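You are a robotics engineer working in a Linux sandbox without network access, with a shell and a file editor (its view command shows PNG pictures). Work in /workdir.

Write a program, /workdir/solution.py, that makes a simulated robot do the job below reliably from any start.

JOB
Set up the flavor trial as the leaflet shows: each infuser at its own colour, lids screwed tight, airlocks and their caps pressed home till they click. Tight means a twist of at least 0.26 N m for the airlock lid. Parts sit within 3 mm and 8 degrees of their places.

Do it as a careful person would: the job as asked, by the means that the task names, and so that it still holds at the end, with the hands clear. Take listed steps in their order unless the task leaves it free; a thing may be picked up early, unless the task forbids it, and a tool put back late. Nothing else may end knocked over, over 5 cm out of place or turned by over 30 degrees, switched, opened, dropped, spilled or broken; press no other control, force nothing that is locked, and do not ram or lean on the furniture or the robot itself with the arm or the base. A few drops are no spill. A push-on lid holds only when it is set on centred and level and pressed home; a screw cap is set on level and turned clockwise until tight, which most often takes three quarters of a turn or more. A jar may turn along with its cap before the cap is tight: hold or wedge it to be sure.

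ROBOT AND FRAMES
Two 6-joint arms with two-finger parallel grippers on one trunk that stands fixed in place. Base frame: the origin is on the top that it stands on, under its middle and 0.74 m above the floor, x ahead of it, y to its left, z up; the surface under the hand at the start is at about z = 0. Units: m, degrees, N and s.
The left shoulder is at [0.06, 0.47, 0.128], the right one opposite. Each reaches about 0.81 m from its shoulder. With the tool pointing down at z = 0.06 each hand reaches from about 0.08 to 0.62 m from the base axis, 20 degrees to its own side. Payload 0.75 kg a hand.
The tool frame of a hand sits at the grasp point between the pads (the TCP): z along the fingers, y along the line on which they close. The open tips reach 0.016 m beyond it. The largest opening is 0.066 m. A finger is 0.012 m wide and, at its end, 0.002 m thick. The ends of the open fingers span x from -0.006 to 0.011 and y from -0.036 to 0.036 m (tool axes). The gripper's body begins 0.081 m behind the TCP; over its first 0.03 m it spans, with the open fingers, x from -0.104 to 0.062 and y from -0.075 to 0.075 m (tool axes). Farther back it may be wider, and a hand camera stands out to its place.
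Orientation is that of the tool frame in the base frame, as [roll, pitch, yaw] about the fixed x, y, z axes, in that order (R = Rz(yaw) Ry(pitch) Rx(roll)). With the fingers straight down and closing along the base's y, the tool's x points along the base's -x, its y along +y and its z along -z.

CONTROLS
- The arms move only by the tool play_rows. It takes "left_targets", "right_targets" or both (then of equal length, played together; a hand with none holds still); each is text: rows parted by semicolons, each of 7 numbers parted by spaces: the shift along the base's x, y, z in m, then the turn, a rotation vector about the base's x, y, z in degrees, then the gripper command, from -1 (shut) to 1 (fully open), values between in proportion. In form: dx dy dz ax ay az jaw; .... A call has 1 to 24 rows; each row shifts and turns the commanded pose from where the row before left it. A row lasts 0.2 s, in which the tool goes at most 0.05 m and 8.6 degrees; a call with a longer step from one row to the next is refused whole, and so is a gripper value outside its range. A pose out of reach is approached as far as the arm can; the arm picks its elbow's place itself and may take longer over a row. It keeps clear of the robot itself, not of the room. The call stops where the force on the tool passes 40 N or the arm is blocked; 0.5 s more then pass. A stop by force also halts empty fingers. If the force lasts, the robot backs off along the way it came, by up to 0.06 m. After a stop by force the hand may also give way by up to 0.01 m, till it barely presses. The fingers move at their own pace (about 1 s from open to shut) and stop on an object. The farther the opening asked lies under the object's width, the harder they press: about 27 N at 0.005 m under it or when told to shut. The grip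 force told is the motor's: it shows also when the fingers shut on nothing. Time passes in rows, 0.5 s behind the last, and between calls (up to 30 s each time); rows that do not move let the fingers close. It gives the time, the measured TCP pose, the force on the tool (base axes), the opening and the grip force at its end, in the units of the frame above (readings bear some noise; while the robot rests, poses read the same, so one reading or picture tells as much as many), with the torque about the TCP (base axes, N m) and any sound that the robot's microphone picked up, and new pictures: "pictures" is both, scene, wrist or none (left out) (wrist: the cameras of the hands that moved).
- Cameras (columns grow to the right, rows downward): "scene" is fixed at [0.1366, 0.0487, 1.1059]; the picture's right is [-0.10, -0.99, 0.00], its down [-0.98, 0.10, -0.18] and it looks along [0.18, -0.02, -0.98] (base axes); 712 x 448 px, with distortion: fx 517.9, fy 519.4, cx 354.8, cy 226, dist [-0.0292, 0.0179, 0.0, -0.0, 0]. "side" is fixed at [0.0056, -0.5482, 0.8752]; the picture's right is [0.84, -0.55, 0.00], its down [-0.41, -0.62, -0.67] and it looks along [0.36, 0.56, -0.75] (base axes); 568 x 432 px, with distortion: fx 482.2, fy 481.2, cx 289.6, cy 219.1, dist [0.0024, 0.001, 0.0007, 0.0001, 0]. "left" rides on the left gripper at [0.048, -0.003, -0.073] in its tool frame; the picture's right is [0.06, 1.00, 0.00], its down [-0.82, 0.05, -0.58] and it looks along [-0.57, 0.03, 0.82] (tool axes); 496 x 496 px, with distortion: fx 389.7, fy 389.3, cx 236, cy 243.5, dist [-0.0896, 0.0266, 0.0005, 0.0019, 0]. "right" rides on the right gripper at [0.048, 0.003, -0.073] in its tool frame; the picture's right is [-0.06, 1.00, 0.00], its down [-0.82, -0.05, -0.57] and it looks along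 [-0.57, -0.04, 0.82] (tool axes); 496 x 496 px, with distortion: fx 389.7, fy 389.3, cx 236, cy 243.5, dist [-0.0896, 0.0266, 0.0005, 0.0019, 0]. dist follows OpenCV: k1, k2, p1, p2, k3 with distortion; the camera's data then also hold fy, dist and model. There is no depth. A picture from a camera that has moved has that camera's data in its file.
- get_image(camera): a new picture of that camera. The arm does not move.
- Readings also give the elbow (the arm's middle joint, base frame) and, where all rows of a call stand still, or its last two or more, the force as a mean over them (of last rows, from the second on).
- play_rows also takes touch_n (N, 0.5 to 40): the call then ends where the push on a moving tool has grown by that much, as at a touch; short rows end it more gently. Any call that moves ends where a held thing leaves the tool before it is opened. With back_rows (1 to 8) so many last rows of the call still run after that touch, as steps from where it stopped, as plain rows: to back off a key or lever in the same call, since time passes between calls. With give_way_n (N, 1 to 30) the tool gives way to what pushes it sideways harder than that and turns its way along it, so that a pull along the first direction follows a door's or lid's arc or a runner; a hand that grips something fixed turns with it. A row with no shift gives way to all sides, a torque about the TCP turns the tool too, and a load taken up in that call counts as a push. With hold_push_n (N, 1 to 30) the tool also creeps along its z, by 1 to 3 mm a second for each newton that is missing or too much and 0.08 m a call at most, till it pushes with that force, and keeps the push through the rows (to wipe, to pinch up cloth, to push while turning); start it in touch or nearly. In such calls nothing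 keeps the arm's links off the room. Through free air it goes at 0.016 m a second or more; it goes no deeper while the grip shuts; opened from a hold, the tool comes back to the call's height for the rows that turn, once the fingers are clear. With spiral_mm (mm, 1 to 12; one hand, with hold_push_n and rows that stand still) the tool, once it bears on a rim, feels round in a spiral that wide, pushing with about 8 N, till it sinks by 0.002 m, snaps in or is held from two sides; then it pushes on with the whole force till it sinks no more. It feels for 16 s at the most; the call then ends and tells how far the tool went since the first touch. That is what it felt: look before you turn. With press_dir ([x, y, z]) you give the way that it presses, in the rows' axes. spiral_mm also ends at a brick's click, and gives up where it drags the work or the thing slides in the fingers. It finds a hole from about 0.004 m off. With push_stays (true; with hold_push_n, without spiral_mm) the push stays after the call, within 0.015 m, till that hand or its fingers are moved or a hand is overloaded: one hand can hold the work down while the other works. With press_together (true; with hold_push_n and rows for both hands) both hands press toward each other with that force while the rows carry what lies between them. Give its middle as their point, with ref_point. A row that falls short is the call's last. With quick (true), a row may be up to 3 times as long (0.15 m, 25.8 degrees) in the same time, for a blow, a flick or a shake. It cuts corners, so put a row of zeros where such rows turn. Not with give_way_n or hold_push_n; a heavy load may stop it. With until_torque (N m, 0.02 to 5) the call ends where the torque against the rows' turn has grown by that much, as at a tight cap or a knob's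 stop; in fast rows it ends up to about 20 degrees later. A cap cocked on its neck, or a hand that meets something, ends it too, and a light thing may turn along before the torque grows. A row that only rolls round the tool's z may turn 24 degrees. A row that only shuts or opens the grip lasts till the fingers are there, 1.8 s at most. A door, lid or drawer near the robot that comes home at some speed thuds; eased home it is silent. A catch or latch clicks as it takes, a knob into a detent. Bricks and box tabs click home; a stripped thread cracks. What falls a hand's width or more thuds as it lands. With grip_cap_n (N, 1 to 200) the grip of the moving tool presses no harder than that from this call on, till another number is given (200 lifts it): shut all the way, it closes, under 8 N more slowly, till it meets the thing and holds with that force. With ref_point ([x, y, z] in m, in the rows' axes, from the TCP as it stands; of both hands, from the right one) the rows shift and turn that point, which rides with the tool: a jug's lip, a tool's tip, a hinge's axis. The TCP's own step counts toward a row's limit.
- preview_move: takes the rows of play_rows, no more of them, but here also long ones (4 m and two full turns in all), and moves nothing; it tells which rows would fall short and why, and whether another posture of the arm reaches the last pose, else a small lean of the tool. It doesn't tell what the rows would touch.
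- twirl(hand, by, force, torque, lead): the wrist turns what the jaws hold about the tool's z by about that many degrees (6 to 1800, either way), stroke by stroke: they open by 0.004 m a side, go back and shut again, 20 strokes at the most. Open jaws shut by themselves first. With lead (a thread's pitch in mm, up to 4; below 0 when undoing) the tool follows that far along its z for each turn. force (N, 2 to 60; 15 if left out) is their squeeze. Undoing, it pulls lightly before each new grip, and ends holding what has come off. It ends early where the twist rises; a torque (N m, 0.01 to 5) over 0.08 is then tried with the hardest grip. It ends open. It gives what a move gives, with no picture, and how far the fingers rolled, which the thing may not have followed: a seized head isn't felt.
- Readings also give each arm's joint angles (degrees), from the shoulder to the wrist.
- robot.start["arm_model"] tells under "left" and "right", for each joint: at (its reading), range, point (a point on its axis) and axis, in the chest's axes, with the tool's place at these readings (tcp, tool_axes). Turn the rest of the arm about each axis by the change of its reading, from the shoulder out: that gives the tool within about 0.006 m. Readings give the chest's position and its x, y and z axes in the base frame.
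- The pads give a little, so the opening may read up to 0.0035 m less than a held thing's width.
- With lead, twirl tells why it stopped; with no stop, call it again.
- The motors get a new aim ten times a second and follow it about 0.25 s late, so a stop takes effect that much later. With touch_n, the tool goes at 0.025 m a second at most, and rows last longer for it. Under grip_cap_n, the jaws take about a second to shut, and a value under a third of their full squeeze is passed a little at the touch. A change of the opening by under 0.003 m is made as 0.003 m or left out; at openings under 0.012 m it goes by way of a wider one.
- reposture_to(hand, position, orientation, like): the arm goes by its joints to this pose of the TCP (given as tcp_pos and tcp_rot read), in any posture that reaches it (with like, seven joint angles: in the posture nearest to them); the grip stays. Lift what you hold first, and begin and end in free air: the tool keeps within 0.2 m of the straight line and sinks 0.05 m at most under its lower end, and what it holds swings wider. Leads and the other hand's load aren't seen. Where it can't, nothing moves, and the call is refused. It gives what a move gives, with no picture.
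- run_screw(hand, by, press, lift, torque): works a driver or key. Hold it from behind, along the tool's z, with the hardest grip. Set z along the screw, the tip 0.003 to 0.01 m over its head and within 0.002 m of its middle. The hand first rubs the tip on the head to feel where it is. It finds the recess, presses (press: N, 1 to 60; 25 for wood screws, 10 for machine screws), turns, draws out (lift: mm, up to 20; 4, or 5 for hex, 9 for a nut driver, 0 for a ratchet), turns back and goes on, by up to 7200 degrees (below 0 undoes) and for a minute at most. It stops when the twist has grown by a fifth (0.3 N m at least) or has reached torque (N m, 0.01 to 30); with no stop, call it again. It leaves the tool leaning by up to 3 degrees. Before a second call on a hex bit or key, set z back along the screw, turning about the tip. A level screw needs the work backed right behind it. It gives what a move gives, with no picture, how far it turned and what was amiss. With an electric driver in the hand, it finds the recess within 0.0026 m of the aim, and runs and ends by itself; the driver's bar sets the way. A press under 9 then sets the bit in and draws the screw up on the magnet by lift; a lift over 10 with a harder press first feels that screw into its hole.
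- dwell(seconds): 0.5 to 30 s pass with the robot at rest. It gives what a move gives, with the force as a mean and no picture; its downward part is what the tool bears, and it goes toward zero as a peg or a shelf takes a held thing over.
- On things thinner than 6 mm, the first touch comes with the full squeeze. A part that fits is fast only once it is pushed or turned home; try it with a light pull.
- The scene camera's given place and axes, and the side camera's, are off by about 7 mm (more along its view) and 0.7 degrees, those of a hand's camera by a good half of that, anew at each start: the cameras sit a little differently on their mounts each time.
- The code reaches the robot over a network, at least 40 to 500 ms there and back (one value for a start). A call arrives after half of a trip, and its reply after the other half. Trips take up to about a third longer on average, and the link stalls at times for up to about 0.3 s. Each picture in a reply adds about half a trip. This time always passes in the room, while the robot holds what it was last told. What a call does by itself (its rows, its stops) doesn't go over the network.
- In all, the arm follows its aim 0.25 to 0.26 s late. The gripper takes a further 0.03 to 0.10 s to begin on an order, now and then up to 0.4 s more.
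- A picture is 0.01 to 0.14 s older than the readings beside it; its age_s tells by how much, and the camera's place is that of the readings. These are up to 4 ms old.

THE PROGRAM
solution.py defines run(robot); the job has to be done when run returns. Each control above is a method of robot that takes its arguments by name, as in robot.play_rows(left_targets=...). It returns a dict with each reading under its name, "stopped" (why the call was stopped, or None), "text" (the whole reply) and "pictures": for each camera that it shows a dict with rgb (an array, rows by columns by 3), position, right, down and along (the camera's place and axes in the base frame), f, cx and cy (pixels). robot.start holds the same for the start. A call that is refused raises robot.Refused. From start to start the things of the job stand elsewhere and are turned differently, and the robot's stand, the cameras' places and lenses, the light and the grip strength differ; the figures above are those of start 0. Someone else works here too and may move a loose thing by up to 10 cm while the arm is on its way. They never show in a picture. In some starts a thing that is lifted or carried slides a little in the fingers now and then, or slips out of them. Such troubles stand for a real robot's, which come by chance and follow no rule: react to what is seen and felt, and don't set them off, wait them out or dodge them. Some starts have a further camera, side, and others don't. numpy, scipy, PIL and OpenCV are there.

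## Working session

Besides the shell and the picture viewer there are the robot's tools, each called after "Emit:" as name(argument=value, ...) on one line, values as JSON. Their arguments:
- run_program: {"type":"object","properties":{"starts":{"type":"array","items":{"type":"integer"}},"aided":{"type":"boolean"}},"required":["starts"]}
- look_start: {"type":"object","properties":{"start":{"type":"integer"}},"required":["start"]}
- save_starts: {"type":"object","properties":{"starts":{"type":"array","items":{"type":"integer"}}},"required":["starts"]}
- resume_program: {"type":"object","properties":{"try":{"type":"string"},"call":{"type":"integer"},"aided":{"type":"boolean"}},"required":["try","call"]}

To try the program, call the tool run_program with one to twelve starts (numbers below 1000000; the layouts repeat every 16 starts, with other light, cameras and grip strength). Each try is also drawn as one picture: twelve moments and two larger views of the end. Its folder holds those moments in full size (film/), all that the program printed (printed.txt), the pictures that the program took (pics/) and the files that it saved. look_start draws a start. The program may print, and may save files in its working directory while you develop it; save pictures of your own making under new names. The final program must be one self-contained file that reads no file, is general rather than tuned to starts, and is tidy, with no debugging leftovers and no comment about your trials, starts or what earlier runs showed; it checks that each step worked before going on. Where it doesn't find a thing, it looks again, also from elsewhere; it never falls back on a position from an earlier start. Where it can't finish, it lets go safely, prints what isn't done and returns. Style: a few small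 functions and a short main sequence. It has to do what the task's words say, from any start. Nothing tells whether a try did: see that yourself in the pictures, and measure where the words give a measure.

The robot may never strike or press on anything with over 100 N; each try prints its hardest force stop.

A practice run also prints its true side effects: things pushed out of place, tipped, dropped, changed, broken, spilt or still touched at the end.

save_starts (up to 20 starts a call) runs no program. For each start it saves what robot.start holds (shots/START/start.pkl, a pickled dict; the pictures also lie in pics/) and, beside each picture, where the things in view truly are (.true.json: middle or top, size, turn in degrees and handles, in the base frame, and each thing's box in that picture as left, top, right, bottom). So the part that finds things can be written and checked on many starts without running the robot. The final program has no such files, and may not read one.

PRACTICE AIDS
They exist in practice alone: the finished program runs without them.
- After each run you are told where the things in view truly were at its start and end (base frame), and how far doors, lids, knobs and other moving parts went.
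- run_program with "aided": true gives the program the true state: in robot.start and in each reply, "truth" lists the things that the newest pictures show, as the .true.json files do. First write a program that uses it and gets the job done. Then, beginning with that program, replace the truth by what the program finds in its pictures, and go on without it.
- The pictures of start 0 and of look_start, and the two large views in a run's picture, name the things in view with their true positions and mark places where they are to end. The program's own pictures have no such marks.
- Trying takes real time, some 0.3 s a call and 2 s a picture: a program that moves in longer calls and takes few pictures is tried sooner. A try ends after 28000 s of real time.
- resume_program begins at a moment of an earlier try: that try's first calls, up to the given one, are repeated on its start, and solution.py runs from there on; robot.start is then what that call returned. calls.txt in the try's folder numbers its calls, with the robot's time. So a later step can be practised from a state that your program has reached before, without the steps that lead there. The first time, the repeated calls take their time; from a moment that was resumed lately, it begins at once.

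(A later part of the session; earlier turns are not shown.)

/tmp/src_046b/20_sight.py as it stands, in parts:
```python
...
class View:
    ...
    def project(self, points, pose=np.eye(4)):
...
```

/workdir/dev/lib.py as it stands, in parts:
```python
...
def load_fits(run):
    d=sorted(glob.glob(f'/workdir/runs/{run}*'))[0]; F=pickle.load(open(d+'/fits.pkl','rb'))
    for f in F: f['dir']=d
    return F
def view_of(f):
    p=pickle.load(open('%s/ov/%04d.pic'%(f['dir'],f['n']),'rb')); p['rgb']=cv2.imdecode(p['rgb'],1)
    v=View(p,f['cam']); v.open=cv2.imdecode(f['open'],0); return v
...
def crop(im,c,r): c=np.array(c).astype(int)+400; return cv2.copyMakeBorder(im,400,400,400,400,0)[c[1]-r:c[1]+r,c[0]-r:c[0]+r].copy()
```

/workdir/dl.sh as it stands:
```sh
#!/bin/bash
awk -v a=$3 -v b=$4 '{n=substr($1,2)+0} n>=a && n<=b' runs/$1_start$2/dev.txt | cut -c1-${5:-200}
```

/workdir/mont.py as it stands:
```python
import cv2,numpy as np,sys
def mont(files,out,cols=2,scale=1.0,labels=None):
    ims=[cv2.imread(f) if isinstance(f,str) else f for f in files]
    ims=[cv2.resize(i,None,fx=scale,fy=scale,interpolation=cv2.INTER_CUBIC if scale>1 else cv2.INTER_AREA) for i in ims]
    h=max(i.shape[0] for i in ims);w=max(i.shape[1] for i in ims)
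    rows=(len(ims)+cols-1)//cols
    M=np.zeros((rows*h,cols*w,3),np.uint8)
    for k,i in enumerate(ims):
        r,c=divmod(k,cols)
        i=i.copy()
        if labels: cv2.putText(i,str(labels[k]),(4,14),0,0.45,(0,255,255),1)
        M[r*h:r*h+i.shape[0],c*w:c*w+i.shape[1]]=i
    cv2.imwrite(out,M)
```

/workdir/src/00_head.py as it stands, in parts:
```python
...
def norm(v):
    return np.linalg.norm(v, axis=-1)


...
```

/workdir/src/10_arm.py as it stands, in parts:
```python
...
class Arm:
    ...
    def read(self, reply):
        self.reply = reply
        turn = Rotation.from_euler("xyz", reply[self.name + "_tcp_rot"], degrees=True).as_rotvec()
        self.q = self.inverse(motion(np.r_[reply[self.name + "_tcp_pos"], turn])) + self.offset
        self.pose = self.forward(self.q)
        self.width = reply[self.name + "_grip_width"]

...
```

Emit:
run_program(starts=[112,114,115,117,118,120,123,124,125,126], aided=true)

```text
start 112: the program ran to its end; ended at 2789 s after 1873 calls; force stops 0; side effects: none; picture: runs/049_start112/film.png
truly, at the start (base frame, m): jar holder middle [0.33, 0.04, 0.017], turned -90.0 degrees; trial jar middle [0.13, 0.026, 0.048], turned -160.0 degrees; ginger infuser middle [0.456, 0.291, 0.024], turned 6.0 degrees; airlock bell middle [0.479, -0.149, 0.019], turned 88.0 degrees; trial jar middle [0.384, 0.421, 0.048], turned -169.0 degrees; berry infuser middle [0.279, 0.444, 0.024], turned 23.0 degrees; airlock bell middle [0.524, -0.013, 0.019], turned 76.0 degrees; trial jar middle [0.489, 0.406, 0.048], turned -41.0 degrees; mint infuser middle [0.343, 0.323, 0.024], turned -74.0 degrees; airlock bell middle [0.092, -0.085, 0.019], turned 157.0 degrees; stick thermometer middle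 [0.455, -0.05, 0.067], turned -90.0 degrees; airlock lid middle [0.232, -0.248, 0.011], turned 132.0 degrees; airlock body middle [0.407, 0.162, 0.018], turned -157.0 degrees; airlock cap middle [0.235, 0.197, 0.006], turned 169.0 degrees; airlock lid middle [0.337, -0.193, 0.011], turned -29.0 degrees; airlock body middle [0.484, 0.2, 0.018], turned 142.0 degrees
truly, at the end (base frame, m): jar holder middle [0.328, 0.037, 0.017], turned -91.0 degrees; trial jar middle [0.331, -0.035, 0.056], turned -148.0 degrees; ginger infuser middle [0.333, 0.155, 0.083], turned -100.0 degrees; airlock bell middle [0.331, 0.06, 0.154], turned 47.0 degrees; trial jar middle [0.333, 0.155, 0.056], turned 85.0 degrees; berry infuser middle [0.332, 0.061, 0.082], turned -84.0 degrees; airlock bell middle [0.33, -0.033, 0.154], turned 72.0 degrees; trial jar middle [0.332, 0.06, 0.056], turned -154.0 degrees; mint infuser middle [0.331, -0.034, 0.083], turned -38.0 degrees; airlock bell middle [0.298, 0.361, 0.01], turned 150.0 degrees; stick thermometer middle [0.33, -0.102, 0.072], turned 9.0 degrees; airlock lid middle [0.333, 0.155, 0.103], turned 14.0 degrees; airlock body middle [0.332, 0.06, 0.136], turned 178.0 degrees; airlock cap middle [0.333, 0.155, 0.173], turned 146.0 degrees; airlock lid middle [0.331, -0.035, 0.103], turned 57.0 degrees; airlock body middle [0.333, 0.155, 0.136], turned -119.0 degrees
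Trying again: the lid does not go in
Trying again: dropped on purpose
Trying again: dropped on purpose
Trying again: the hand has met something
Trying again: the airlock bell does not go in
Trying again: the airlock bell does not go in
Trying again: the airlock bell does not go in
Trying again: dropped on purpose
The flavor trial is set up.

start 114: the program ran to its end; ended at 3808 s after 2825 calls; force stops 0; side effects: none; picture: runs/049_start114/film.png
truly, at the start (base frame, m): jar holder middle [0.33, -0.01, 0.017], turned -90.0 degrees; trial jar middle [0.139, 0.095, 0.048], turned 88.0 degrees; ginger infuser middle [0.517, 0.303, 0.024], turned 111.0 degrees; airlock bell middle [0.404, -0.053, 0.019], turned 117.0 degrees; trial jar middle [0.172, 0.298, 0.048], turned 62.0 degrees; berry infuser middle [0.368, 0.28, 0.024], turned -164.0 degrees; airlock bell middle [0.544, -0.291, 0.019], turned -175.0 degrees; trial jar middle [0.458, 0.216, 0.048], turned 141.0 degrees; mint infuser middle [0.38, 0.382, 0.024], turned 104.0 degrees; airlock bell middle [0.271, -0.35, 0.019], turned -154.0 degrees; stick thermometer middle [0.455, -0.1, 0.067], turned -90.0 degrees; airlock lid middle [0.22, -0.245, 0.011], turned -75.0 degrees; airlock body middle [0.487, -0.188, 0.018], turned 87.0 degrees; airlock cap middle [0.231, -0.014, 0.006], turned -95.0 degrees; airlock lid middle [0.356, -0.23, 0.011], turned -71.0 degrees; airlock body middle [0.275, 0.28, 0.018], turned 93.0 degrees
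truly, at the end (base frame, m): jar holder middle [0.329, -0.01, 0.017], turned -90.0 degrees; trial jar middle [0.332, -0.082, 0.056], turned -3.0 degrees; ginger infuser middle [0.334, 0.107, 0.083], turned -2.0 degrees; airlock bell middle [0.332, 0.107, 0.154], turned 117.0 degrees; trial jar middle [0.334, 0.108, 0.056], turned -49.0 degrees; berry infuser middle [0.333, 0.013, 0.083], turned 165.0 degrees; airlock bell middle [0.332, 0.011, 0.154], turned -84.0 degrees; trial jar middle [0.333, 0.013, 0.056], turned 29.0 degrees; airlock bell middle [0.157, 0.08, 0.019], turned 121.0 degrees; stick thermometer middle [0.455, -0.1, 0.067], turned -90.0 degrees; airlock lid middle [0.333, 0.013, 0.103], turned -13.0 degrees; airlock body middle [0.332, -0.082, 0.136], turned -53.0 degrees; airlock cap middle [0.231, -0.014, 0.006], turned -95.0 degrees; airlock lid middle [0.334, 0.108, 0.103], turned -7.0 degrees; airlock body middle [0.334, 0.108, 0.136], turned 18.0 degrees; airlock cap middle [0.104, -0.01, 0.006], turned 17.0 degrees
Trying again: dropped on purpose
Trying again: dropped on purpose
Trying again: the airlock bell does not go in
Trying again: the airlock bell does not go in
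Trying again: the airlock bell does not go in
Trying again: the airlock bell does not go in
Trying again: the airlock bell does not go in
Trying again: the airlock bell does not go in
Trying again: the airlock bell does not go in
Trying again: the airlock bell does not go in
Not done: airlock cap, airlock cap, airlock cap, airlock bell, thermometer

start 115: the program ran to its end; ended at 2434 s after 1442 calls; force stops 0; side effects: none; picture: runs/049_start115/film.png
truly, at the start (base frame, m): jar holder middle [0.277, 0.012, 0.017], turned 89.0 degrees; trial jar middle [0.188, 0.253, 0.048], turned -95.0 degrees; ginger infuser middle [0.391, 0.359, 0.024], turned -97.0 degrees; airlock bell middle [0.202, -0.12, 0.019], turned -112.0 degrees; trial jar middle [0.567, 0.199, 0.048], turned 136.0 degrees; berry infuser middle [0.201, 0.359, 0.024], turned 80.0 degrees; airlock bell middle [0.384, -0.335, 0.019], turned -156.0 degrees; trial jar middle [0.386, 0.192, 0.048], turned 57.0 degrees; mint infuser middle [0.292, 0.265, 0.024], turned -116.0 degrees; airlock bell middle [0.503, -0.072, 0.019], turned -129.0 degrees; stick thermometer middle [0.388, -0.082, 0.067], turned -101.0 degrees; airlock lid middle [0.178, -0.302, 0.011], turned 70.0 degrees; airlock body middle [0.476, 0.243, 0.018], turned -176.0 degrees; airlock cap middle [0.124, 0.043, 0.006], turned -60.0 degrees; airlock lid middle [0.285, -0.235, 0.011], turned -41.0 degrees; airlock body middle [0.137, 0.146, 0.018], turned 102.0 degrees
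truly, at the end (base frame, m): jar holder middle [0.276, 0.014, 0.017], turned 88.0 degrees; trial jar middle [0.274, 0.086, 0.056], turned 152.0 degrees; ginger infuser middle [0.268, -0.104, 0.083], turned 7.0 degrees; airlock bell middle [0.271, -0.01, 0.154], turned -109.0 degrees; trial jar middle [0.272, -0.009, 0.056], turned 19.0 degrees; berry infuser middle [0.272, -0.009, 0.083], turned -21.0 degrees; airlock bell middle [0.267, -0.104, 0.154], turned -156.0 degrees; trial jar middle [0.269, -0.104, 0.056], turned -147.0 degrees; mint infuser middle [0.275, 0.086, 0.083], turned 130.0 degrees; airlock bell middle [0.275, 0.087, 0.154], turned -57.0 degrees; stick thermometer middle [0.388, -0.082, 0.067], turned -101.0 degrees; airlock lid middle [0.269, -0.104, 0.103], turned 148.0 degrees; airlock body middle [0.274, 0.086, 0.136], turned -140.0 degrees; airlock cap middle [0.274, 0.086, 0.173], turned -60.0 degrees; airlock lid middle [0.272, -0.009, 0.103], turned 58.0 degrees; airlock body middle [0.272, -0.009, 0.136], turned -152.0 degrees
Trying again: dropped on purpose
Trying again: dropped on purpose
Trying again: the hand has met something
Trying again: dropped on purpose
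Trying again: the airlock cap does not lie as it seemed
Trying again: the airlock cap does not go in
Trying again: the airlock cap sits askew
Trying again: the airlock cap is not where it was
Trying again: the airlock cap is not where it was
Trying again: the airlock cap is not where it was
Trying again: the airlock cap is not where it was
Trying again: the airlock cap is not where it was
Trying again: the airlock cap is not where it was

start 117: the program ran to its end; ended at 1323 s after 634 calls; force stops 0; side effects: none; picture: runs/049_start117/film.png
truly, at the start (base frame, m): jar holder middle [0.325, 0.024, 0.017], turned -95.0 degrees; trial jar middle [0.281, 0.271, 0.048], turned 16.0 degrees; ginger infuser middle [0.51, 0.406, 0.024], turned -179.0 degrees; airlock bell middle [0.582, -0.334, 0.019], turned 178.0 degrees; trial jar middle [0.064, 0.26, 0.048], turned -54.0 degrees; berry infuser middle [0.175, 0.33, 0.024], turned -79.0 degrees; airlock bell middle [0.29, -0.35, 0.019], turned -145.0 degrees; trial jar middle [0.172, 0.245, 0.048], turned -88.0 degrees; mint infuser middle [0.49, 0.281, 0.024], turned 171.0 degrees; airlock bell middle [0.44, -0.107, 0.019], turned -106.0 degrees; stick thermometer middle [0.42, -0.047, 0.067], turned -94.0 degrees; airlock lid middle [0.281, -0.204, 0.011], turned -94.0 degrees; airlock body middle [0.512, 0.01, 0.018], turned 40.0 degrees; airlock cap middle [0.221, 0.11, 0.006], turned 168.0 degrees; airlock lid middle [0.365, -0.192, 0.011], turned -86.0 degrees; airlock body middle [0.533, 0.186, 0.018], turned -136.0 degrees
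truly, at the end (base frame, m): jar holder middle [0.325, 0.024, 0.017], turned -95.0 degrees; trial jar middle [0.339, 0.141, 0.056], turned 15.0 degrees; ginger infuser middle [0.339, 0.141, 0.083], turned 176.0 degrees; airlock bell middle [0.582, -0.334, 0.019], turned 178.0 degrees; trial jar middle [0.33, 0.046, 0.056], turned -53.0 degrees; berry infuser middle [0.33, 0.047, 0.083], turned -10.0 degrees; airlock bell middle [0.29, -0.35, 0.019], turned -145.0 degrees; trial jar middle [0.323, -0.047, 0.056], turned 72.0 degrees; mint infuser middle [0.423, 0.061, 0.046], turned -89.0 degrees; airlock bell middle [0.44, -0.107, 0.019], turned -106.0 degrees; stick thermometer middle [0.42, -0.047, 0.067], turned -94.0 degrees; airlock lid middle [0.281, -0.204, 0.011], turned -94.0 degrees; airlock body middle [0.512, 0.01, 0.018], turned 40.0 degrees; airlock cap middle [0.221, 0.11, 0.006], turned 168.0 degrees; airlock lid middle [0.365, -0.192, 0.011], turned -86.0 degrees; airlock body middle [0.533, 0.186, 0.018], turned -136.0 degrees
Trying again: dropped on purpose
Trying again: the infuser is not found
Trying again: the infuser is not found
Trying again: the infuser is not found
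Trying again: the infuser is not found
Trying again: the infuser is not found
Trying again: the infuser is not found
Trying again: the infuser is not found
Not done: lid, lid, lid, infuser, airlock cap, airlock cap, airlock cap, airlock body, airlock body, airlock body, airlock bell, airlock bell, airlock bell, thermometer

start 118: the program ran to its end; ended at 2892 s after 2256 calls; force stops 1, the hardest at 40 N; side effects: none; picture: runs/049_start118/film.png
truly, at the start (base frame, m): jar holder middle [0.37, 0.013, 0.017], turned -90.0 degrees; trial jar middle [0.127, 0.222, 0.048], turned 154.0 degrees; ginger infuser middle [0.495, 0.329, 0.024], turned 55.0 degrees; airlock bell middle [0.28, -0.12, 0.019], turned -124.0 degrees; trial jar middle [0.264, 0.468, 0.048], turned 89.0 degrees; berry infuser middle [0.234, 0.286, 0.024], turned -51.0 degrees; airlock bell middle [0.452, -0.275, 0.019], turned -162.0 degrees; trial jar middle [0.502, 0.214, 0.048], turned -93.0 degrees; mint infuser middle [0.392, 0.299, 0.024], turned -39.0 degrees; airlock bell middle [0.4, -0.247, 0.019], turned 143.0 degrees; stick thermometer middle [0.473, -0.073, 0.067], turned -97.0 degrees; airlock lid middle [0.171, -0.154, 0.011], turned -153.0 degrees; airlock body middle [0.315, 0.238, 0.018], turned -6.0 degrees; airlock cap middle [0.258, 0.155, 0.006], turned -83.0 degrees; airlock lid middle [0.276, -0.238, 0.011], turned -179.0 degrees; airlock body middle [0.49, -0.206, 0.018], turned -63.0 degrees
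truly, at the end (base frame, m): jar holder middle [0.37, 0.013, 0.017], turned -90.0 degrees; trial jar middle [0.374, 0.036, 0.056], turned 29.0 degrees; ginger infuser middle [0.375, 0.131, 0.083], turned -37.0 degrees; airlock bell middle [0.374, 0.13, 0.154], turned -52.0 degrees; trial jar middle [0.374, 0.131, 0.056], turned 0.0 degrees; berry infuser middle [0.374, 0.035, 0.083], turned -58.0 degrees; airlock bell middle [0.371, -0.059, 0.154], turned 93.0 degrees; trial jar middle [0.373, -0.058, 0.056], turned 33.0 degrees; mint infuser middle [0.373, -0.057, 0.082], turned 12.0 degrees; airlock bell middle [0.372, 0.037, 0.154], turned -62.0 degrees; stick thermometer middle [0.473, -0.073, 0.067], turned -97.0 degrees; airlock lid middle [0.374, 0.036, 0.103], turned -103.0 degrees; airlock body middle [0.374, 0.131, 0.136], turned 29.0 degrees; airlock cap middle [0.374, 0.131, 0.173], turned -82.0 degrees; airlock lid middle [0.373, -0.058, 0.103], turned 132.0 degrees; airlock body middle [0.373, -0.058, 0.136], turned -44.0 degrees
Trying again: dropped on purpose
Trying again: dropped on purpose
Trying again: the hand has met something
Trying again: the hand has met something
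Trying again: the hand has met something
Trying again: the hand has met something
Trying again: dropped on purpose
Trying again: the airlock cap does not lie as it seemed
Trying again: the airlock cap does not go in
Trying again: the airlock cap does not go in
Trying again: the airlock cap does not go in
Trying again: the airlock cap does not go in
Trying again: the airlock cap does not go in

start 120: the program ran to its end; ended at 2504 s after 1307 calls; force stops 2, the hardest at 46 N; side effects: none; picture: runs/049_start120/film.png
truly, at the start (base frame, m): jar holder middle [0.32, 0.016, 0.017], turned -91.0 degrees; trial jar middle [0.36, 0.405, 0.048], turned -80.0 degrees; ginger infuser middle [0.504, 0.378, 0.024], turned -116.0 degrees; airlock bell middle [0.115, -0.104, 0.019], turned 174.0 degrees; trial jar middle [0.596, 0.239, 0.048], turned -110.0 degrees; berry infuser middle [0.269, 0.269, 0.024], turned 80.0 degrees; airlock bell middle [0.465, -0.159, 0.019], turned 108.0 degrees; trial jar middle [0.113, 0.28, 0.048], turned -108.0 degrees; mint infuser middle [0.391, 0.295, 0.024], turned 65.0 degrees; airlock bell middle [0.518, 0.095, 0.019], turned 99.0 degrees; stick thermometer middle [0.45, -0.062, 0.067], turned -77.0 degrees; airlock lid middle [0.201, -0.196, 0.011], turned -3.0 degrees; airlock body middle [0.511, 0.162, 0.018], turned 24.0 degrees; airlock cap middle [0.1, 0.064, 0.006], turned 164.0 degrees; airlock lid middle [0.286, -0.258, 0.011], turned -90.0 degrees; airlock body middle [0.48, 0.221, 0.018], turned 66.0 degrees
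truly, at the end (base frame, m): jar holder middle [0.318, 0.015, 0.017], turned -91.0 degrees; trial jar middle [0.325, 0.132, 0.056], turned 176.0 degrees; ginger infuser middle [0.324, 0.132, 0.083], turned 140.0 degrees; airlock bell middle [0.324, 0.037, 0.154], turned 176.0 degrees; trial jar middle [0.32, -0.057, 0.056], turned 122.0 degrees; berry infuser middle [0.322, 0.037, 0.082], turned -28.0 degrees; airlock bell middle [0.318, -0.057, 0.154], turned -50.0 degrees; trial jar middle [0.322, 0.037, 0.056], turned 177.0 degrees; airlock bell middle [0.323, 0.131, 0.154], turned 100.0 degrees; stick thermometer middle [0.41, -0.1, 0.064], turned -63.0 degrees; airlock lid middle [0.325, 0.132, 0.103], turned 66.0 degrees; airlock body middle [0.32, -0.057, 0.136], turned 137.0 degrees; airlock cap middle [0.322, 0.037, 0.173], turned -88.0 degrees; airlock lid middle [0.322, 0.037, 0.103], turned -32.0 degrees; airlock body middle [0.325, 0.132, 0.136], turned 91.0 degrees; airlock cap middle [0.325, 0.132, 0.173], turned -35.0 degrees
Trying again: the jar is not where it was
Trying again: dropped on purpose
Trying again: the infuser's place is not seen
Trying again: dropped on purpose
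Trying again: the lid is not where it was
Trying again: dropped on purpose
Trying again: the thermometer does not lie as it seemed
Trying again: the thermometer is not where it was
Trying again: the hand has met something
Trying again: the hand has met something
Trying again: the hand has met something
Trying again: the thermometer is not between the fingers as it should be
Trying again: the thermometer is not between the fingers as it should be
Not done: thermometer

start 123: the program ran to its end; ended at 2071 s after 1284 calls; force stops 0; side effects: none; picture: runs/049_start123/film.png
truly, at the start (base frame, m): jar holder middle [0.28, -0.01, 0.017], turned -90.0 degrees; trial jar middle [0.189, -0.09, 0.048], turned -112.0 degrees; ginger infuser middle [0.523, 0.257, 0.024], turned -47.0 degrees; airlock bell middle [0.178, -0.182, 0.019], turned -142.0 degrees; trial jar middle [0.371, 0.31, 0.048], turned -4.0 degrees; berry infuser middle [0.139, 0.33, 0.024], turned 22.0 degrees; airlock bell middle [0.355, -0.137, 0.019], turned 59.0 degrees; trial jar middle [0.385, 0.194, 0.048], turned -32.0 degrees; mint infuser middle [0.294, 0.24, 0.024], turned -154.0 degrees; airlock bell middle [0.469, -0.086, 0.019], turned -45.0 degrees; stick thermometer middle [0.405, -0.1, 0.067], turned -90.0 degrees; airlock lid middle [0.075, -0.164, 0.011], turned 87.0 degrees; airlock body middle [0.362, 0.03, 0.018], turned 162.0 degrees; airlock cap middle [0.136, 0.121, 0.006], turned -71.0 degrees; airlock lid middle [0.17, -0.262, 0.011], turned 118.0 degrees; airlock body middle [0.464, 0.109, 0.018], turned -151.0 degrees
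truly, at the end (base frame, m): jar holder middle [0.279, -0.012, 0.017], turned -92.0 degrees; trial jar middle [0.281, -0.083, 0.056], turned 152.0 degrees; ginger infuser middle [0.286, 0.106, 0.083], turned -137.0 degrees; airlock bell middle [0.28, -0.082, 0.154], turned -135.0 degrees; trial jar middle [0.286, 0.106, 0.056], turned -91.0 degrees; berry infuser middle [0.285, 0.012, 0.083], turned 14.0 degrees; airlock bell middle [0.282, 0.01, 0.154], turned 59.0 degrees; trial jar middle [0.284, 0.011, 0.056], turned -69.0 degrees; mint infuser middle [0.281, -0.084, 0.082], turned -150.0 degrees; airlock bell middle [0.285, 0.106, 0.154], turned -46.0 degrees; stick thermometer middle [0.369, -0.066, 0.007], turned 174.0 degrees; airlock lid middle [0.286, 0.106, 0.103], turned 175.0 degrees; airlock body middle [0.284, 0.011, 0.136], turned 169.0 degrees; airlock cap middle [0.286, 0.106, 0.173], turned -72.0 degrees; airlock lid middle [0.284, 0.011, 0.103], turned -64.0 degrees; airlock body middle [0.286, 0.106, 0.136], turned 6.0 degrees
Trying again: dropped on purpose
Trying again: dropped on purpose
Trying again: the airlock cap does not go in
Trying again: the airlock cap does not go in
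Trying again: dropped on purpose
Trying again: the hand has met something
Trying again: the hand has met something
Trying again: the hand has met something
Trying again: the hand has met something
Trying again: the hand has met something
Trying again: the hand has met something
Trying again: the hand has met something
Not done: thermometer

start 124: the program ran to its end; ended at 1344 s after 689 calls; force stops 0; side effects: none; picture: runs/049_start124/film.png
truly, at the start (base frame, m): jar holder middle [0.291, -0.011, 0.017], turned -90.0 degrees; trial jar middle [0.111, 0.317, 0.048], turned 90.0 degrees; ginger infuser middle [0.371, 0.258, 0.024], turned -18.0 degrees; airlock bell middle [0.192, -0.193, 0.019], turned -38.0 degrees; trial jar middle [0.098, 0.193, 0.048], turned -2.0 degrees; berry infuser middle [0.234, 0.373, 0.024], turned -11.0 degrees; airlock bell middle [0.09, -0.271, 0.019], turned -167.0 degrees; trial jar middle [0.185, 0.224, 0.048], turned -102.0 degrees; mint infuser middle [0.386, 0.388, 0.024], turned -152.0 degrees; airlock bell middle [0.201, -0.367, 0.019], turned -73.0 degrees; stick thermometer middle [0.389, -0.045, 0.067], turned -91.0 degrees; airlock lid middle [0.055, -0.134, 0.011], turned 95.0 degrees; airlock body middle [0.476, 0.134, 0.018], turned -13.0 degrees; airlock cap middle [0.105, 0.006, 0.006], turned 6.0 degrees; airlock lid middle [0.31, -0.263, 0.011], turned -109.0 degrees; airlock body middle [0.475, 0.248, 0.018], turned -124.0 degrees
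truly, at the end (base frame, m): jar holder middle [0.291, -0.011, 0.017], turned -90.0 degrees; trial jar middle [0.294, 0.107, 0.056], turned 90.0 degrees; ginger infuser middle [0.293, 0.107, 0.083], turned -66.0 degrees; airlock bell middle [0.192, -0.193, 0.019], turned -38.0 degrees; trial jar middle [0.294, -0.083, 0.056], turned -67.0 degrees; berry infuser middle [0.294, 0.013, 0.082], turned -17.0 degrees; airlock bell middle [0.09, -0.271, 0.019], turned -167.0 degrees; trial jar middle [0.294, 0.012, 0.056], turned 151.0 degrees; mint infuser middle [0.295, -0.083, 0.082], turned -146.0 degrees; airlock bell middle [0.201, -0.367, 0.019], turned -73.0 degrees; stick thermometer middle [0.389, -0.045, 0.067], turned -91.0 degrees; airlock lid middle [0.115, -0.07, 0.018], turned 75.0 degrees; airlock body middle [0.476, 0.134, 0.018], turned -13.0 degrees; airlock cap middle [0.105, 0.006, 0.006], turned 6.0 degrees; airlock lid middle [0.294, -0.083, 0.103], turned -17.0 degrees; airlock body middle [0.536, 0.318, 0.018], turned -131.0 degrees
Trying again: dropped on purpose
Trying again: dropped on purpose
Trying again: the lid is not where it was
Trying again: the lid is not where it was
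Trying again: the lid is not where it was
Trying again: the lid is not where it was
Trying again: the lid is not where it was
Trying again: the lid is not where it was
Trying again: the lid is not where it was
Not done: lid, airlock cap, airlock cap, airlock cap, airlock body, airlock body, airlock body, airlock bell, airlock bell, airlock bell, thermometer

start 125: the program ran to its end; ended at 2573 s after 1344 calls; force stops 0; side effects: none; picture: runs/049_start125/film.png
truly, at the start (base frame, m): jar holder middle [0.356, 0.0, 0.017], turned -89.0 degrees; trial jar middle [0.182, 0.176, 0.048], turned -23.0 degrees; ginger infuser middle [0.584, 0.286, 0.024], turned 57.0 degrees; airlock bell middle [0.23, -0.206, 0.019], turned -86.0 degrees; trial jar middle [0.243, -0.088, 0.048], turned 104.0 degrees; berry infuser middle [0.26, 0.296, 0.024], turned 88.0 degrees; airlock bell middle [0.451, -0.348, 0.019], turned -50.0 degrees; trial jar middle [0.521, 0.183, 0.048], turned 6.0 degrees; mint infuser middle [0.351, 0.237, 0.024], turned 171.0 degrees; airlock bell middle [0.341, -0.342, 0.019], turned 31.0 degrees; stick thermometer middle [0.455, -0.1, 0.067], turned -90.0 degrees; airlock lid middle [0.093, -0.22, 0.011], turned 82.0 degrees; airlock body middle [0.507, -0.161, 0.018], turned 125.0 degrees; airlock cap middle [0.254, 0.054, 0.006], turned -72.0 degrees; airlock lid middle [0.348, -0.266, 0.011], turned -165.0 degrees; airlock body middle [0.527, 0.063, 0.018], turned -131.0 degrees
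truly, at the end (base frame, m): jar holder middle [0.359, -0.006, 0.017], turned -90.0 degrees; trial jar middle [0.363, 0.017, 0.056], turned -132.0 degrees; ginger infuser middle [0.362, 0.111, 0.083], turned -35.0 degrees; airlock bell middle [0.361, 0.112, 0.154], turned -84.0 degrees; trial jar middle [0.364, -0.078, 0.056], turned 121.0 degrees; airlock bell middle [0.361, -0.079, 0.154], turned -51.0 degrees; trial jar middle [0.363, 0.112, 0.056], turned -2.0 degrees; mint infuser middle [0.364, -0.077, 0.083], turned 166.0 degrees; airlock bell middle [0.362, 0.018, 0.154], turned -91.0 degrees; stick thermometer middle [0.364, -0.146, 0.072], turned 29.0 degrees; airlock lid middle [0.363, 0.112, 0.103], turned -97.0 degrees; airlock body middle [0.364, -0.078, 0.136], turned 171.0 degrees; airlock cap middle [0.363, 0.112, 0.173], turned 3.0 degrees; airlock lid middle [0.364, -0.078, 0.103], turned -95.0 degrees; airlock body middle [0.363, 0.017, 0.136], turned -171.0 degrees; airlock cap middle [0.363, 0.017, 0.173], turned -28.0 degrees
Trying again: dropped on purpose
Trying again: dropped on purpose
Trying again: the hand has met something
Trying again: the hand has met something
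Trying again: the airlock cap is not where it was
Trying again: dropped on purpose
The flavor trial is set up.

start 126: the program ran to its end; ended at 1491 s after 928 calls; force stops 0; side effects: none; picture: runs/049_start126/film.png
truly, at the start (base frame, m): jar holder middle [0.341, 0.06, 0.017], turned -92.0 degrees; trial jar middle [0.109, 0.22, 0.048], turned -16.0 degrees; ginger infuser middle [0.434, 0.269, 0.024], turned 5.0 degrees; airlock bell middle [0.13, -0.222, 0.019], turned -30.0 degrees; trial jar middle [0.101, 0.307, 0.048], turned 180.0 degrees; berry infuser middle [0.332, 0.399, 0.024], turned -88.0 degrees; airlock bell middle [0.44, -0.284, 0.019], turned 2.0 degrees; trial jar middle [0.245, 0.26, 0.048], turned -163.0 degrees; mint infuser middle [0.507, 0.436, 0.024], turned -145.0 degrees; airlock bell middle [0.19, -0.225, 0.019], turned 66.0 degrees; stick thermometer middle [0.426, -0.034, 0.067], turned -90.0 degrees; airlock lid middle [0.259, -0.167, 0.011], turned -47.0 degrees; airlock body middle [0.501, -0.006, 0.018], turned -20.0 degrees; airlock cap middle [0.235, 0.179, 0.006], turned 43.0 degrees; airlock lid middle [0.367, -0.161, 0.011], turned -97.0 degrees; airlock body middle [0.523, 0.141, 0.018], turned -33.0 degrees
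truly, at the end (base frame, m): jar holder middle [0.339, 0.058, 0.017], turned -93.0 degrees; trial jar middle [0.34, -0.014, 0.056], turned -98.0 degrees; ginger infuser middle [0.35, 0.176, 0.083], turned -118.0 degrees; airlock bell middle [0.13, -0.222, 0.019], turned -30.0 degrees; trial jar middle [0.349, 0.176, 0.056], turned 57.0 degrees; berry infuser middle [0.344, 0.082, 0.083], turned 174.0 degrees; airlock bell middle [0.44, -0.284, 0.019], turned 2.0 degrees; trial jar middle [0.344, 0.081, 0.056], turned 86.0 degrees; mint infuser middle [0.34, -0.015, 0.082], turned 151.0 degrees; airlock bell middle [0.19, -0.225, 0.019], turned 66.0 degrees; stick thermometer middle [0.426, -0.034, 0.067], turned -90.0 degrees; airlock lid middle [0.34, -0.014, 0.103], turned 45.0 degrees; airlock body middle [0.501, -0.006, 0.018], turned -20.0 degrees; airlock cap middle [0.235, 0.179, 0.006], turned 43.0 degrees; airlock lid middle [0.344, 0.081, 0.103], turned -30.0 degrees; airlock body middle [0.349, 0.176, 0.136], turned 61.0 degrees
Trying again: a part slipped out of the left hand
Trying again: the lid is not where it was
Trying again: no way to take the airlock body was found
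Trying again: no way to take the airlock body was found
Trying again: no way to take the airlock body was found
Trying again: no way to take the airlock body was found
Trying again: no way to take the airlock body was found
Trying again: no way to take the airlock body was found
Trying again: no way to take the airlock body was found
Trying again: no way to take the airlock body was found
Not done: airlock cap, airlock cap, airlock cap, airlock body, airlock bell, airlock bell, airlock bell, thermometer
```

```bash
cd /workdir; grep -n "MISHAP\|DROP" runs/049_start126/dev.txt | cut -c1-130 | head -5; grep -n "body" runs/049_start126/dev.txt | grep -v "genexpr\|see_\|check_seat" | cut -c1-170 | sed -n '7,42p'
```

```text
89:[90] DROP PLAN [('airlock cap', 2), ('jar', 1), ('airlock bell', 2)]
106:[121] !!! MISHAP a part slipped out of the left hand
247:[438] !!! MISHAP the lid is not where it was
423:[769] !!! MISHAP no way to take the airlock body was found
437:[791] !!! MISHAP no way to take the airlock body was found
68:[70]   fit inspect body 0.56/1.00 moved [-0.1 -0.   0. ] tilt 89.0 | err [-6.2  3.6 -0.4] tilt 90
73:[76]   fit inspect body 0.63/1.00 moved [ 0.2 -0.3 -0.6] tilt 90.5 | err [-6.5  2.3 -2.9] tilt 90
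77:[79]   fit inspect body 0.53/1.00 moved [ 0.2 -0.2 -0.6] tilt 91.0
363:[665] === advance airlock body t 962
364:[665] pick_up airlock body left slot 1 tilt -55 head 78 open 51 cost 4.6 turn True at [238.9  47.2  16.1]
365:[668]   fit examine body 0.53/1.00 moved [-0.2 -0.3  3.8] tilt 90.0
366:[674]   fit examine body 0.54/1.00 moved [-0.1  0.1 -0.1] tilt 90.1
367:[674]   fit examine body 0.37/0.98 moved [-0.2 -0.4  0.3] tilt 90.5
369:[676] pick_up -> airlock body left slot 1 tilt -55 head 77 open 51 cost 3.4 turn True at [238.6  47.   19.9] F [ 1.3 -8.8 -0.9] Mz -0.11 w 34.6 g 20 grasp off [1.9 0.
378:[695] === advance airlock body t 1003
379:[695] press_home airlock body slot 1
389:[711] === advance airlock body t 1025
390:[711] pick_up airlock body left slot 0 tilt -70 head 32 open 51 cost 5.1 turn True at [516.5 143.3  15.1]
391:[714]   fit examine body 0.51/1.00 moved [-0.1  3.2 -0.7] tilt 88.2 | err [-6.6  5.5 -3.6] tilt 90
392:[718]   fit examine body 0.64/1.00 moved [-1.4 -1.6  4.9] tilt 89.8 | err [-8.   3.9  1.3] tilt 90
393:[718]   fit examine body 0.49/0.89 moved [-0.2 -0.1  0.2] tilt 90.7 | err [-29.3  -9.6   1.6] tilt 90
395:[720] pick_up -> airlock body left slot 0 tilt -72 head 32 open 51 cost 4.6 turn True at [515.  144.9  19.3] F [-8.5  8.1  1.7] Mz -0.10 w 34.4 g 17 grasp off [2.9 0.
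404:[738] === advance airlock body t 1059
405:[738] press_home airlock body slot 0
415:[754] === advance airlock body t 1081
416:[754] pick_up airlock body left slot 2 tilt 130 head -151 open 51 cost 16.6 turn False at [494.8  -2.4  17.6]
417:[757]   fit examine body 0.55/1.00 moved [ 0.6 -1.4  1.6] tilt 90.1 | err [-5.6  2.2  1.2] tilt 90
419:[761]   fit examine body 0.51/1.00 moved [-2.   1.6 -2.3] tilt 91.0 | err [-7.6  3.8 -1.2] tilt 90
420:[765]   fit examine body 0.59/0.79 moved [ 2.2 -0.7  2.4] tilt 90.3 | err [-5.4  3.1  1.2] tilt 90
422:[769]   fit examine body 0.53/1.00 moved [-1.8  0.8 -2.3] tilt 91.4 | err [-7.2  3.9 -1.1] tilt 90
423:[769] !!! MISHAP no way to take the airlock body was found
429:[775] === advance airlock body t 1127
430:[775] pick_up airlock body left slot 2 tilt 130 head -150 open 51 cost 17.0 turn False at [493.8  -2.1  16.9]
431:[779]   fit examine body 0.56/0.97 moved [ 1.2 -1.7  2.3] tilt 90.3 | err [-6.   2.1  1.2] tilt 90
433:[783]   fit examine body 0.53/1.00 moved [-1.3  1.5 -1.9] tilt 91.1 | err [-7.3  3.6 -0.7] tilt 90
434:[787]   fit examine body 0.58/0.99 moved [ 1.5 -1.1  2. ] tilt 90.2 | err [-5.7  2.5  1.3] tilt 90
436:[791]   fit examine body 0.54/1.00 moved [-1.7  1.2 -2.3] tilt 91.3 | err [-7.4  3.7 -1.1] tilt 90
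437:[791] !!! MISHAP no way to take the airlock body was found
443:[797] === advance airlock body t 1180
444:[797] pick_up airlock body left slot 2 tilt 130 head -150 open 51 cost 17.1 turn False at [493.6  -2.3  16.9]
445:[801]   fit examine body 0.58/1.00 moved [ 1.5 -1.2  2.4] tilt 90.2 | err [-5.9  2.5  1.3] tilt 90
```

```bash
cd /workdir && for s in 112 114 118; do echo == $s; grep "DROP" runs/049_start$s/dev.txt | cut -c1-120; done; awk '/DROPPED airlock bell/{f=1} f' runs/049_start114/dev.txt | grep -v "holder\|genexpr" | cut -c1-170 | head -24; echo;  awk '/DROPPED airlock bell/{f=1} f' runs/049_start112/dev.txt | grep -v "holder\|genexpr\|lower\|see_held" | cut -c1-150 | head -64
```

```text
== 112
[77] DROP PLAN [('airlock cap', 1), ('lid', 1), ('airlock bell', 0)]
[378] DROPPED lid [118.6  86.8  64.2]
[845] DROPPED airlock bell [162.9 -53.  203.4]
[1745] DROPPED airlock cap [270.5 160.7 211.5]
== 114
[124] DROP PLAN [('airlock bell', 0), ('thermometer', 0), ('jar', 0)]
[127] DROPPED jar [463.7 219.6 116.4]
[791] DROPPED airlock bell [ 273.2 -345.9  117. ]
== 118
[85] DROP PLAN [('airlock cap', 2), ('lid', 1), ('airlock bell', 2)]
[516] DROPPED lid [ 380.1 -154.1  124.4]
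[957] DROPPED airlock bell [356.5  51.  247.1]
[1162] DROPPED airlock cap [284.3 -29.3 213.8]
[791] DROPPED airlock bell [ 273.2 -345.9  117. ]
[791] !!! MISHAP dropped on purpose
[791] === recover
[797] === advance airlock bell t 1346
[798] spot -> airlock bell 0.73 [ 260. -332.]
[798] spot -> airlock bell 0.99 [ 269.  -343.2] fallen
[801]   fit inspect bell 0.65/1.00 moved [-0.  -0.   0.1] tilt 87.8 | err [ 3.2 -0.4  0.4] tilt 89
[801] pick_up airlock bell right slot 1 tilt -24 head 110 open 37 cost 2.8 turn True at [ 552.  -296.    18.8]
[804]   fit examine bell 0.86/1.00 moved [-5.8  5.5  0.7] tilt 0.0 | err [2.2 0.5 0.5] tilt 0
[809]   fit examine bell 0.86/1.00 moved [-0.2 -0.3 -0.8] tilt 0.0 | err [ 2.   0.2 -0.4] tilt 0
[809]   fit examine bell 0.86/1.00 moved [-0. -0. -0.] tilt 180.0 | err [ 1.9  0.2 -0.4] tilt 0
[810] reach_in -> [-1.   0.   0.2] F [1.  2.  3.4] Mz 0.03 w 36.4 g 0
[811] pick_up -> airlock bell right slot 1 tilt -24 head 110 open 37 cost 2.1 turn True at [ 546.  -290.8   18.6] F [1.7 1.7 4. ] Mz 0.08 w 19.9 g 19 grasp off [3.8 0.  9
[815]   fit see_held bell 0.77/0.58 moved [ 0.2  0.3 -1.9] tilt 0.1 | err [0.8 0.8 0.4] tilt 4
[815]   fit see_place body 0.51/0.72 moved [0.1 0.7 0.8] tilt 0.7
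[815]   fit see_place body 0.54/0.78 moved [-0.1 -0.1  0.7] tilt 0.6
[826] lower -> None s(0.8,1.3,-1.6) s(-0.0,0.0,-2.6) s(0.2,-0.2,-2.0) s(0.3,-0.7,1.6) 176(0.2,-0.4,0.6|5) 173(-0.1,-0.7,0.8|4) 169(0.4,-0.6,1.1|5) 166(0.2,-0.0,1.0|4) 162
[827]   fit see_held bell 0.73/0.61 moved [ 1.   0.5 -1.7] tilt 3.5 | err [3.7 1.  0.2] tilt 7
[831]   fit check_seat bell 0.67/1.00 moved [-0.7 -1.6  0.8] tilt 0.5 | err [0.8 0.1 0. ] tilt 0
[831]   fit check_seat bell 0.71/1.00 moved [-0.9 -1.8 -0.8] tilt 0.7 | err [ 0.6 -0.1  2.5] tilt 0
[831] === advance airlock bell t 1400
[831] pick_up airlock bell left slot 0 tilt 12 head -80 open 37 cost 2.0 turn True at [ 140.  -100.    18.8]
[838]   fit examine bell 0.70/1.00 moved [ 0.5 -0.2 -0.4] tilt 0.2 | err [ 1.5  0.8 -0.6] tilt 0
[842]   fit examine bell 0.65/1.00 moved [-0.2 -1.   1.3] tilt 0.4 | err [ 1.3 -0.1  0.6] tilt 0

[845] DROPPED airlock bell [162.9 -53.  203.4]
[845] !!! MISHAP dropped on purpose
[845] === recover
[852] === advance airlock bell t 1396
[853] spot -> airlock bell 0.73 [ -22. -154.]
[853] spot -> airlock bell 0.83 [ -33.4 -178.2] fallen
[857]   fit inspect bell 0.69/1.00 moved [-0.2  0.5 -1.4] tilt 91.4 | err [ 1.6 -3.1 -3.8] tilt 89
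[857] pick_up airlock bell right slot 1 tilt -24 head -60 open 37 cost 3.3 turn True at [ 486.  -148.    18.8]
[861]   fit examine bell 0.78/1.00 moved [-3.3  1.3 -0.3] tilt 0.1 | err [ 3.7  2.3 -0.6] tilt 0
[864]   fit examine bell 0.88/1.00 moved [ 1.3 -2.1  3.4] tilt 0.1 | err [5.  0.1 2.8] tilt 0
[864]   fit examine bell 0.89/1.00 moved [ 0.  -0.   0.4] tilt 179.9 | err [5.1 0.1 3.2] tilt 0
[865] reach_in -> [ 0.2 -0.4 -0.6] F [2.2 0.3 2.6] Mz -0.04 w 36.9 g 0
[866] pick_up -> airlock bell right slot 1 tilt -24 head -60 open 37 cost 2.6 turn True at [ 484.  -148.9   21.8] F [-8.9 -5.1  2.4] Mz -0.06 w 19.5 g
[869]   fit see_place body 0.58/0.81 moved [-0.8 -1.7  1.2] tilt 0.5 | err [-0.3  0.6  0.7] tilt 0
[869]   fit see_place body 0.56/0.86 moved [-0.  -0.1  0.7] tilt 0.6 | err [-0.3  0.5  1.4] tilt 0
[886]   fit check_seat bell 0.72/1.00 moved [-1.4  0.6  0.3] tilt 0.4 | err [0.1 0.9 0.7] tilt 0
[886]   fit check_seat bell 0.77/1.00 moved [-1.6  0.1  0.7] tilt 1.4 | err [-0.1  0.5  5.1] tilt 0
[886] === advance airlock bell t 1458
[886] pick_up airlock bell right slot 2 tilt -42 head 58 open 37 cost 4.1 turn True at [ -25.4 -165.1    6.2]
[890]   fit examine bell 0.82/1.00 moved [ 4.1 -2.5  1.6] tilt 90.7 | err [ 5.7 -5.5 -2.2] tilt 89
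[894]   fit examine bell 0.84/1.00 moved [-0.1 -0.5 -0.1] tilt 90.8 | err [ 5.6 -6.  -2.3] tilt 89
[894]   fit examine bell 0.84/1.00 moved [-0. -0.  0.] tilt 89.3 | err [ 5.6 -6.  -2.3] tilt 89
[895] reach_in -> [-1.3 -0.3 -1.7] F [ 0.4 -1.4  3.7] Mz -0.02 w 36.6 g 0
[896] pick_up -> airlock bell right slot 2 tilt -42 head 58 open 37 cost 2.7 turn True at [ -21.4 -168.     7.7] F [ 0.3 -2.7  1.1] Mz -0.01 w 20.1 g 
[897]    TEXT ["right hand out of reach, approached as far as the arm can: row 18 (row 18: the arm would meet the robot's body; short by 0.008 m and 3
[899]    FELL SHORT travel [-69.1 -38.1 -47.8]
[899] !!! MISHAP the hand has met something
[899] === recover
[899] set_down airlock bell
[916] === advance airlock bell t 1526
[916] pick_up airlock bell left slot 0 tilt 0 head 40 open 37 cost 1.2 turn True at [140.   60.   18.8]
[920]   fit examine bell 0.78/1.00 moved [-5.1  5.   1. ] tilt 0.1 | err [-0.1  0.   0.8] tilt 180
[926]   fit examine bell 0.75/1.00 moved [0.5 0.3 0.2] tilt 0.1 | err [0.3 0.4 1. ] tilt 180
[926]   fit examine bell 0.75/1.00 moved [ 0.  -0.   0.1] tilt 179.8 | err [0.4 0.4 1.1] tilt 180
[927] reach_in -> [-0.7  2.2  0.2] F [ 0.4 -1.5  3.8] Mz 0.00 w 36.9 g 0
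[928] pick_up -> airlock bell left slot 0 tilt -0 head 40 open 37 cost 0.3 turn True at [135.3  65.4  20. ] F [-0.6  2.1  0.5] Mz -0.02 w 19.5 g 19 gr
[931]   fit see_place body 0.55/0.95 moved [-0.6  1.1  1.6] tilt 0.5 | err [-1.7  1.7  1. ] tilt 0
[931]   fit see_place body 0.56/1.00 moved [-0.1  0.   0.7] tilt 0.5 | err [-1.8  1.7  1.7] tilt 0
[1143] !!! MISHAP the airlock bell does not go in
[1143] === recover
[1143] set_down airlock bell
[1156] === advance airlock bell t 1822
[1156] pick_up airlock bell left slot 0 tilt 0 head 50 open 37 cost 1.4 turn True at [140.   60.   18.8]
[1160]   fit examine bell 0.79/1.00 moved [-1.6 -2.4  1.6] tilt 0.0 | err [-0.6  0.6  1.4] tilt 180
[1163]   fit examine bell 0.75/1.00 moved [ 0.3  0.3 -0.9] tilt 0.1 | err [-0.3  0.9  0.4] tilt 180
[1163]   fit examine bell 0.75/1.00 moved [ 0.1  0.  -0.1] tilt 179.8 | err [-0.3  1.   0.3] tilt 180
[1164] reach_in -> [-0.2  0.4 -0.1] F [ 1.2 -1.8  2.7] Mz -0.14 w 36.3 g 0
[1165] pick_up -> airlock bell left slot 0 tilt -0 head 50 open 37 cost 1.0 turn True at [138.7  57.9  19.4] F [ 0.9 -0.7  3.2] Mz -0.07 w 19.8 g 19 g
[1169]   fit see_place body 0.47/1.00 moved [ 0.5 -1.2  1.6] tilt 0.7 | err [-1.2  0.1  0.3] tilt 0
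[1169]   fit see_place body 0.46/1.00 moved [0.  0.2 0.9] tilt 0.4 | err [-1.2  0.4  1.3] tilt 0
[1382] !!! MISHAP the airlock bell does not go in
[1382] === recover
[1382] set_down airlock bell
[1396] === advance airlock bell t 2119
[1396] pick_up airlock bell left slot 0 tilt 0 head 50 open 37 cost 1.4 turn True at [180.   -0.   18.8]
[1400]   fit examine bell 0.78/1.00 moved [-1.7  1.9  1.3] tilt 0.1 | err [0.3 0.9 1. ] tilt 180
[1404]   fit examine bell 0.77/1.00 moved [ 0.3  0.4 -0.2] tilt 0.2 | err [0.7 1.3 0.9] tilt 180
[1404]   fit examine bell 0.77/1.00 moved [ 0.   0.  -0.1] tilt 179.7 | err [0.7 1.4 0.8] tilt 180
[1405] reach_in -> [-0.3  0.8 -2.5] F [ 1.  -2.2  2.9] Mz -0.08 w 36.3 g 0
[1406] pick_up -> airlock bell left slot 0 tilt -0 head 50 open 37 cost 1.0 turn True at [178.7   2.3  19.9] F [ 0.5 -1.8  5.2] Mz -0.04 w 19.8 g 17 g
[1409]   fit see_place body 0.50/0.91 moved [ 0.6 -0.5  0.9] tilt 0.5 | err [-0.6  1.4  1.1] tilt 0
[1409]   fit see_place body 0.50/0.87 moved [-0.1  0.1  0.5] tilt 0.3 | err [-0.7  1.5  1.6] tilt 0
[1630] !!! MISHAP the airlock bell does not go in
[1630] === recover
```

```bash
cd /workdir && awk '$1>="[1630]"' /dev/null; ./dl.sh 049 112 1630 1700 170 | grep -v "holder\|genexpr" | head -24; python3 - <<'E'
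exec(open('/workdir/dev/lib.py').read())
ims=[];lab=[]
for r,ns in (('049_start112',(857,890,894,864,920,926,1163,1404)),('049_start114',(801,809,842))):
    F=load_fits(r)
    for n in ns:
        f=[f for f in F if f['n']==n and f['kind']=='airlock bell'][-1 if n in(857,801) else 0]; v=view_of(f)
        c=v.project([[0,0,.019]],f['pose'])[0]; sc=norm(v.project([[0,0,0.]],f['pose'])[0]-v.project([[0,0,.0375]],f['pose'])[0])
        ims.append(cv2.resize(crop(v.rgb[...,::-1],c,110)[::-1,::-1],(300,300),interpolation=cv2.INTER_CUBIC)); lab.append('%d t%s'%(n,f['truth'] and f['truth']['tilt']))
mont(ims,'v/a.png',cols=4,labels=lab)
E
```

```text
[1630]   fit see_held bell 0.77/0.61 moved [-0.   0.1  0.1] tilt 0.8 | err [-0.6  1.8  1.1] tilt 178
[1630] !!! MISHAP the airlock bell does not go in
[1630] === recover
[1630] set_down airlock bell
[1633]   fit see_held bell 0.74/0.61 moved [ 0.1  0.  -0.3] tilt 0.5 | err [ 0.4  0.6 -0. ] tilt 179
[1643] === advance airlock bell t 2429
[1643] pick_up airlock bell left slot 0 tilt 0 head 50 open 37 cost 1.5 turn True at [140.   60.   18.8]
[1647]   fit examine bell 0.76/1.00 moved [-0.7 -0.6  1.6] tilt 0.1 | err [-0.7  0.4  1.4] tilt 180
[1650]   fit examine bell 0.76/1.00 moved [ 0.1  0.6 -0.9] tilt 0.1 | err [-0.5  1.   0.5] tilt 180
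[1650]   fit examine bell 0.75/1.00 moved [0. 0. 0.] tilt 179.8 | err [-0.5  1.   0.5] tilt 180
[1651] reach_in -> [ 1.1 -0.   0.8] F [ 0.9 -1.7  3.3] Mz -0.16 w 36.3 g 0
[1652] pick_up -> airlock bell left slot 0 tilt -0 head 50 open 37 cost 1.0 turn True at [139.5  60.   19.5] F [0.5 3.  1.7] Mz -0.08 w 19.5 g 18 grasp off [2.5 0.  7.5]
[1656]   fit see_held bell 0.56/0.57 moved [ 0.5 -2.7 -3.1] tilt 2.9 | err [-0.2 -1.1 -1. ] tilt 179
[1656]   fit see_place body 0.50/0.99 moved [ 0.5 -1.7  1.6] tilt 0.6 | err [-0.4  0.2  0.4] tilt 0
[1656]   fit see_place body 0.52/1.00 moved [0.1 0.2 0.8] tilt 0.4 | err [-0.4  0.3  1.2] tilt 0
[1666] lower -> None s(1.1,2.3,0.9) s(-0.7,-1.6,-1.0) s(-0.6,-0.8,-0.3) s(-0.5,0.6,-0.3) 176(-1.0,0.4,-1.3|0) 173(-1.0,-0.0,1.4|4) 169(-0.9,-0.0,1.8|5) 166(-1.0,-0.2,1.7|
[1667]   fit see_held bell 0.71/0.61 moved [ 0.1 -1.  -1.7] tilt 1.0 | err [-1.2 -2.  -2.9] tilt 177
[1671]   fit check_seat bell 0.50/1.00 moved [  3.2 -10.3   0.4] tilt 4.2 | err [  3.6  -9.6 -33.5] tilt 180
[1671]   fit check_seat bell 0.63/1.00 moved [ 1.3 -9.3  2.9] tilt 8.6 | err [  1.7  -8.5 -26.9] tilt 180
[1671] === advance airlock bell t 2476
[1671] pick_up airlock bell left slot 2 tilt 36 head -70 open 37 cost 5.2 turn True at [530.  -12.   18.8]
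[1674]   fit examine bell 0.74/1.00 moved [-4.5  2.3  1.1] tilt 0.1 | err [1.5 3.3 0.8] tilt 0
[1678]   fit examine bell 0.69/1.00 moved [-0.2 -0.1  0.3] tilt 0.2 | err [1.3 3.2 1.1] tilt 0
[1678]   fit examine bell 0.69/1.00 moved [-0.  0.  0.] tilt 179.7 | err [1.3 3.3 1.1] tilt 0
```

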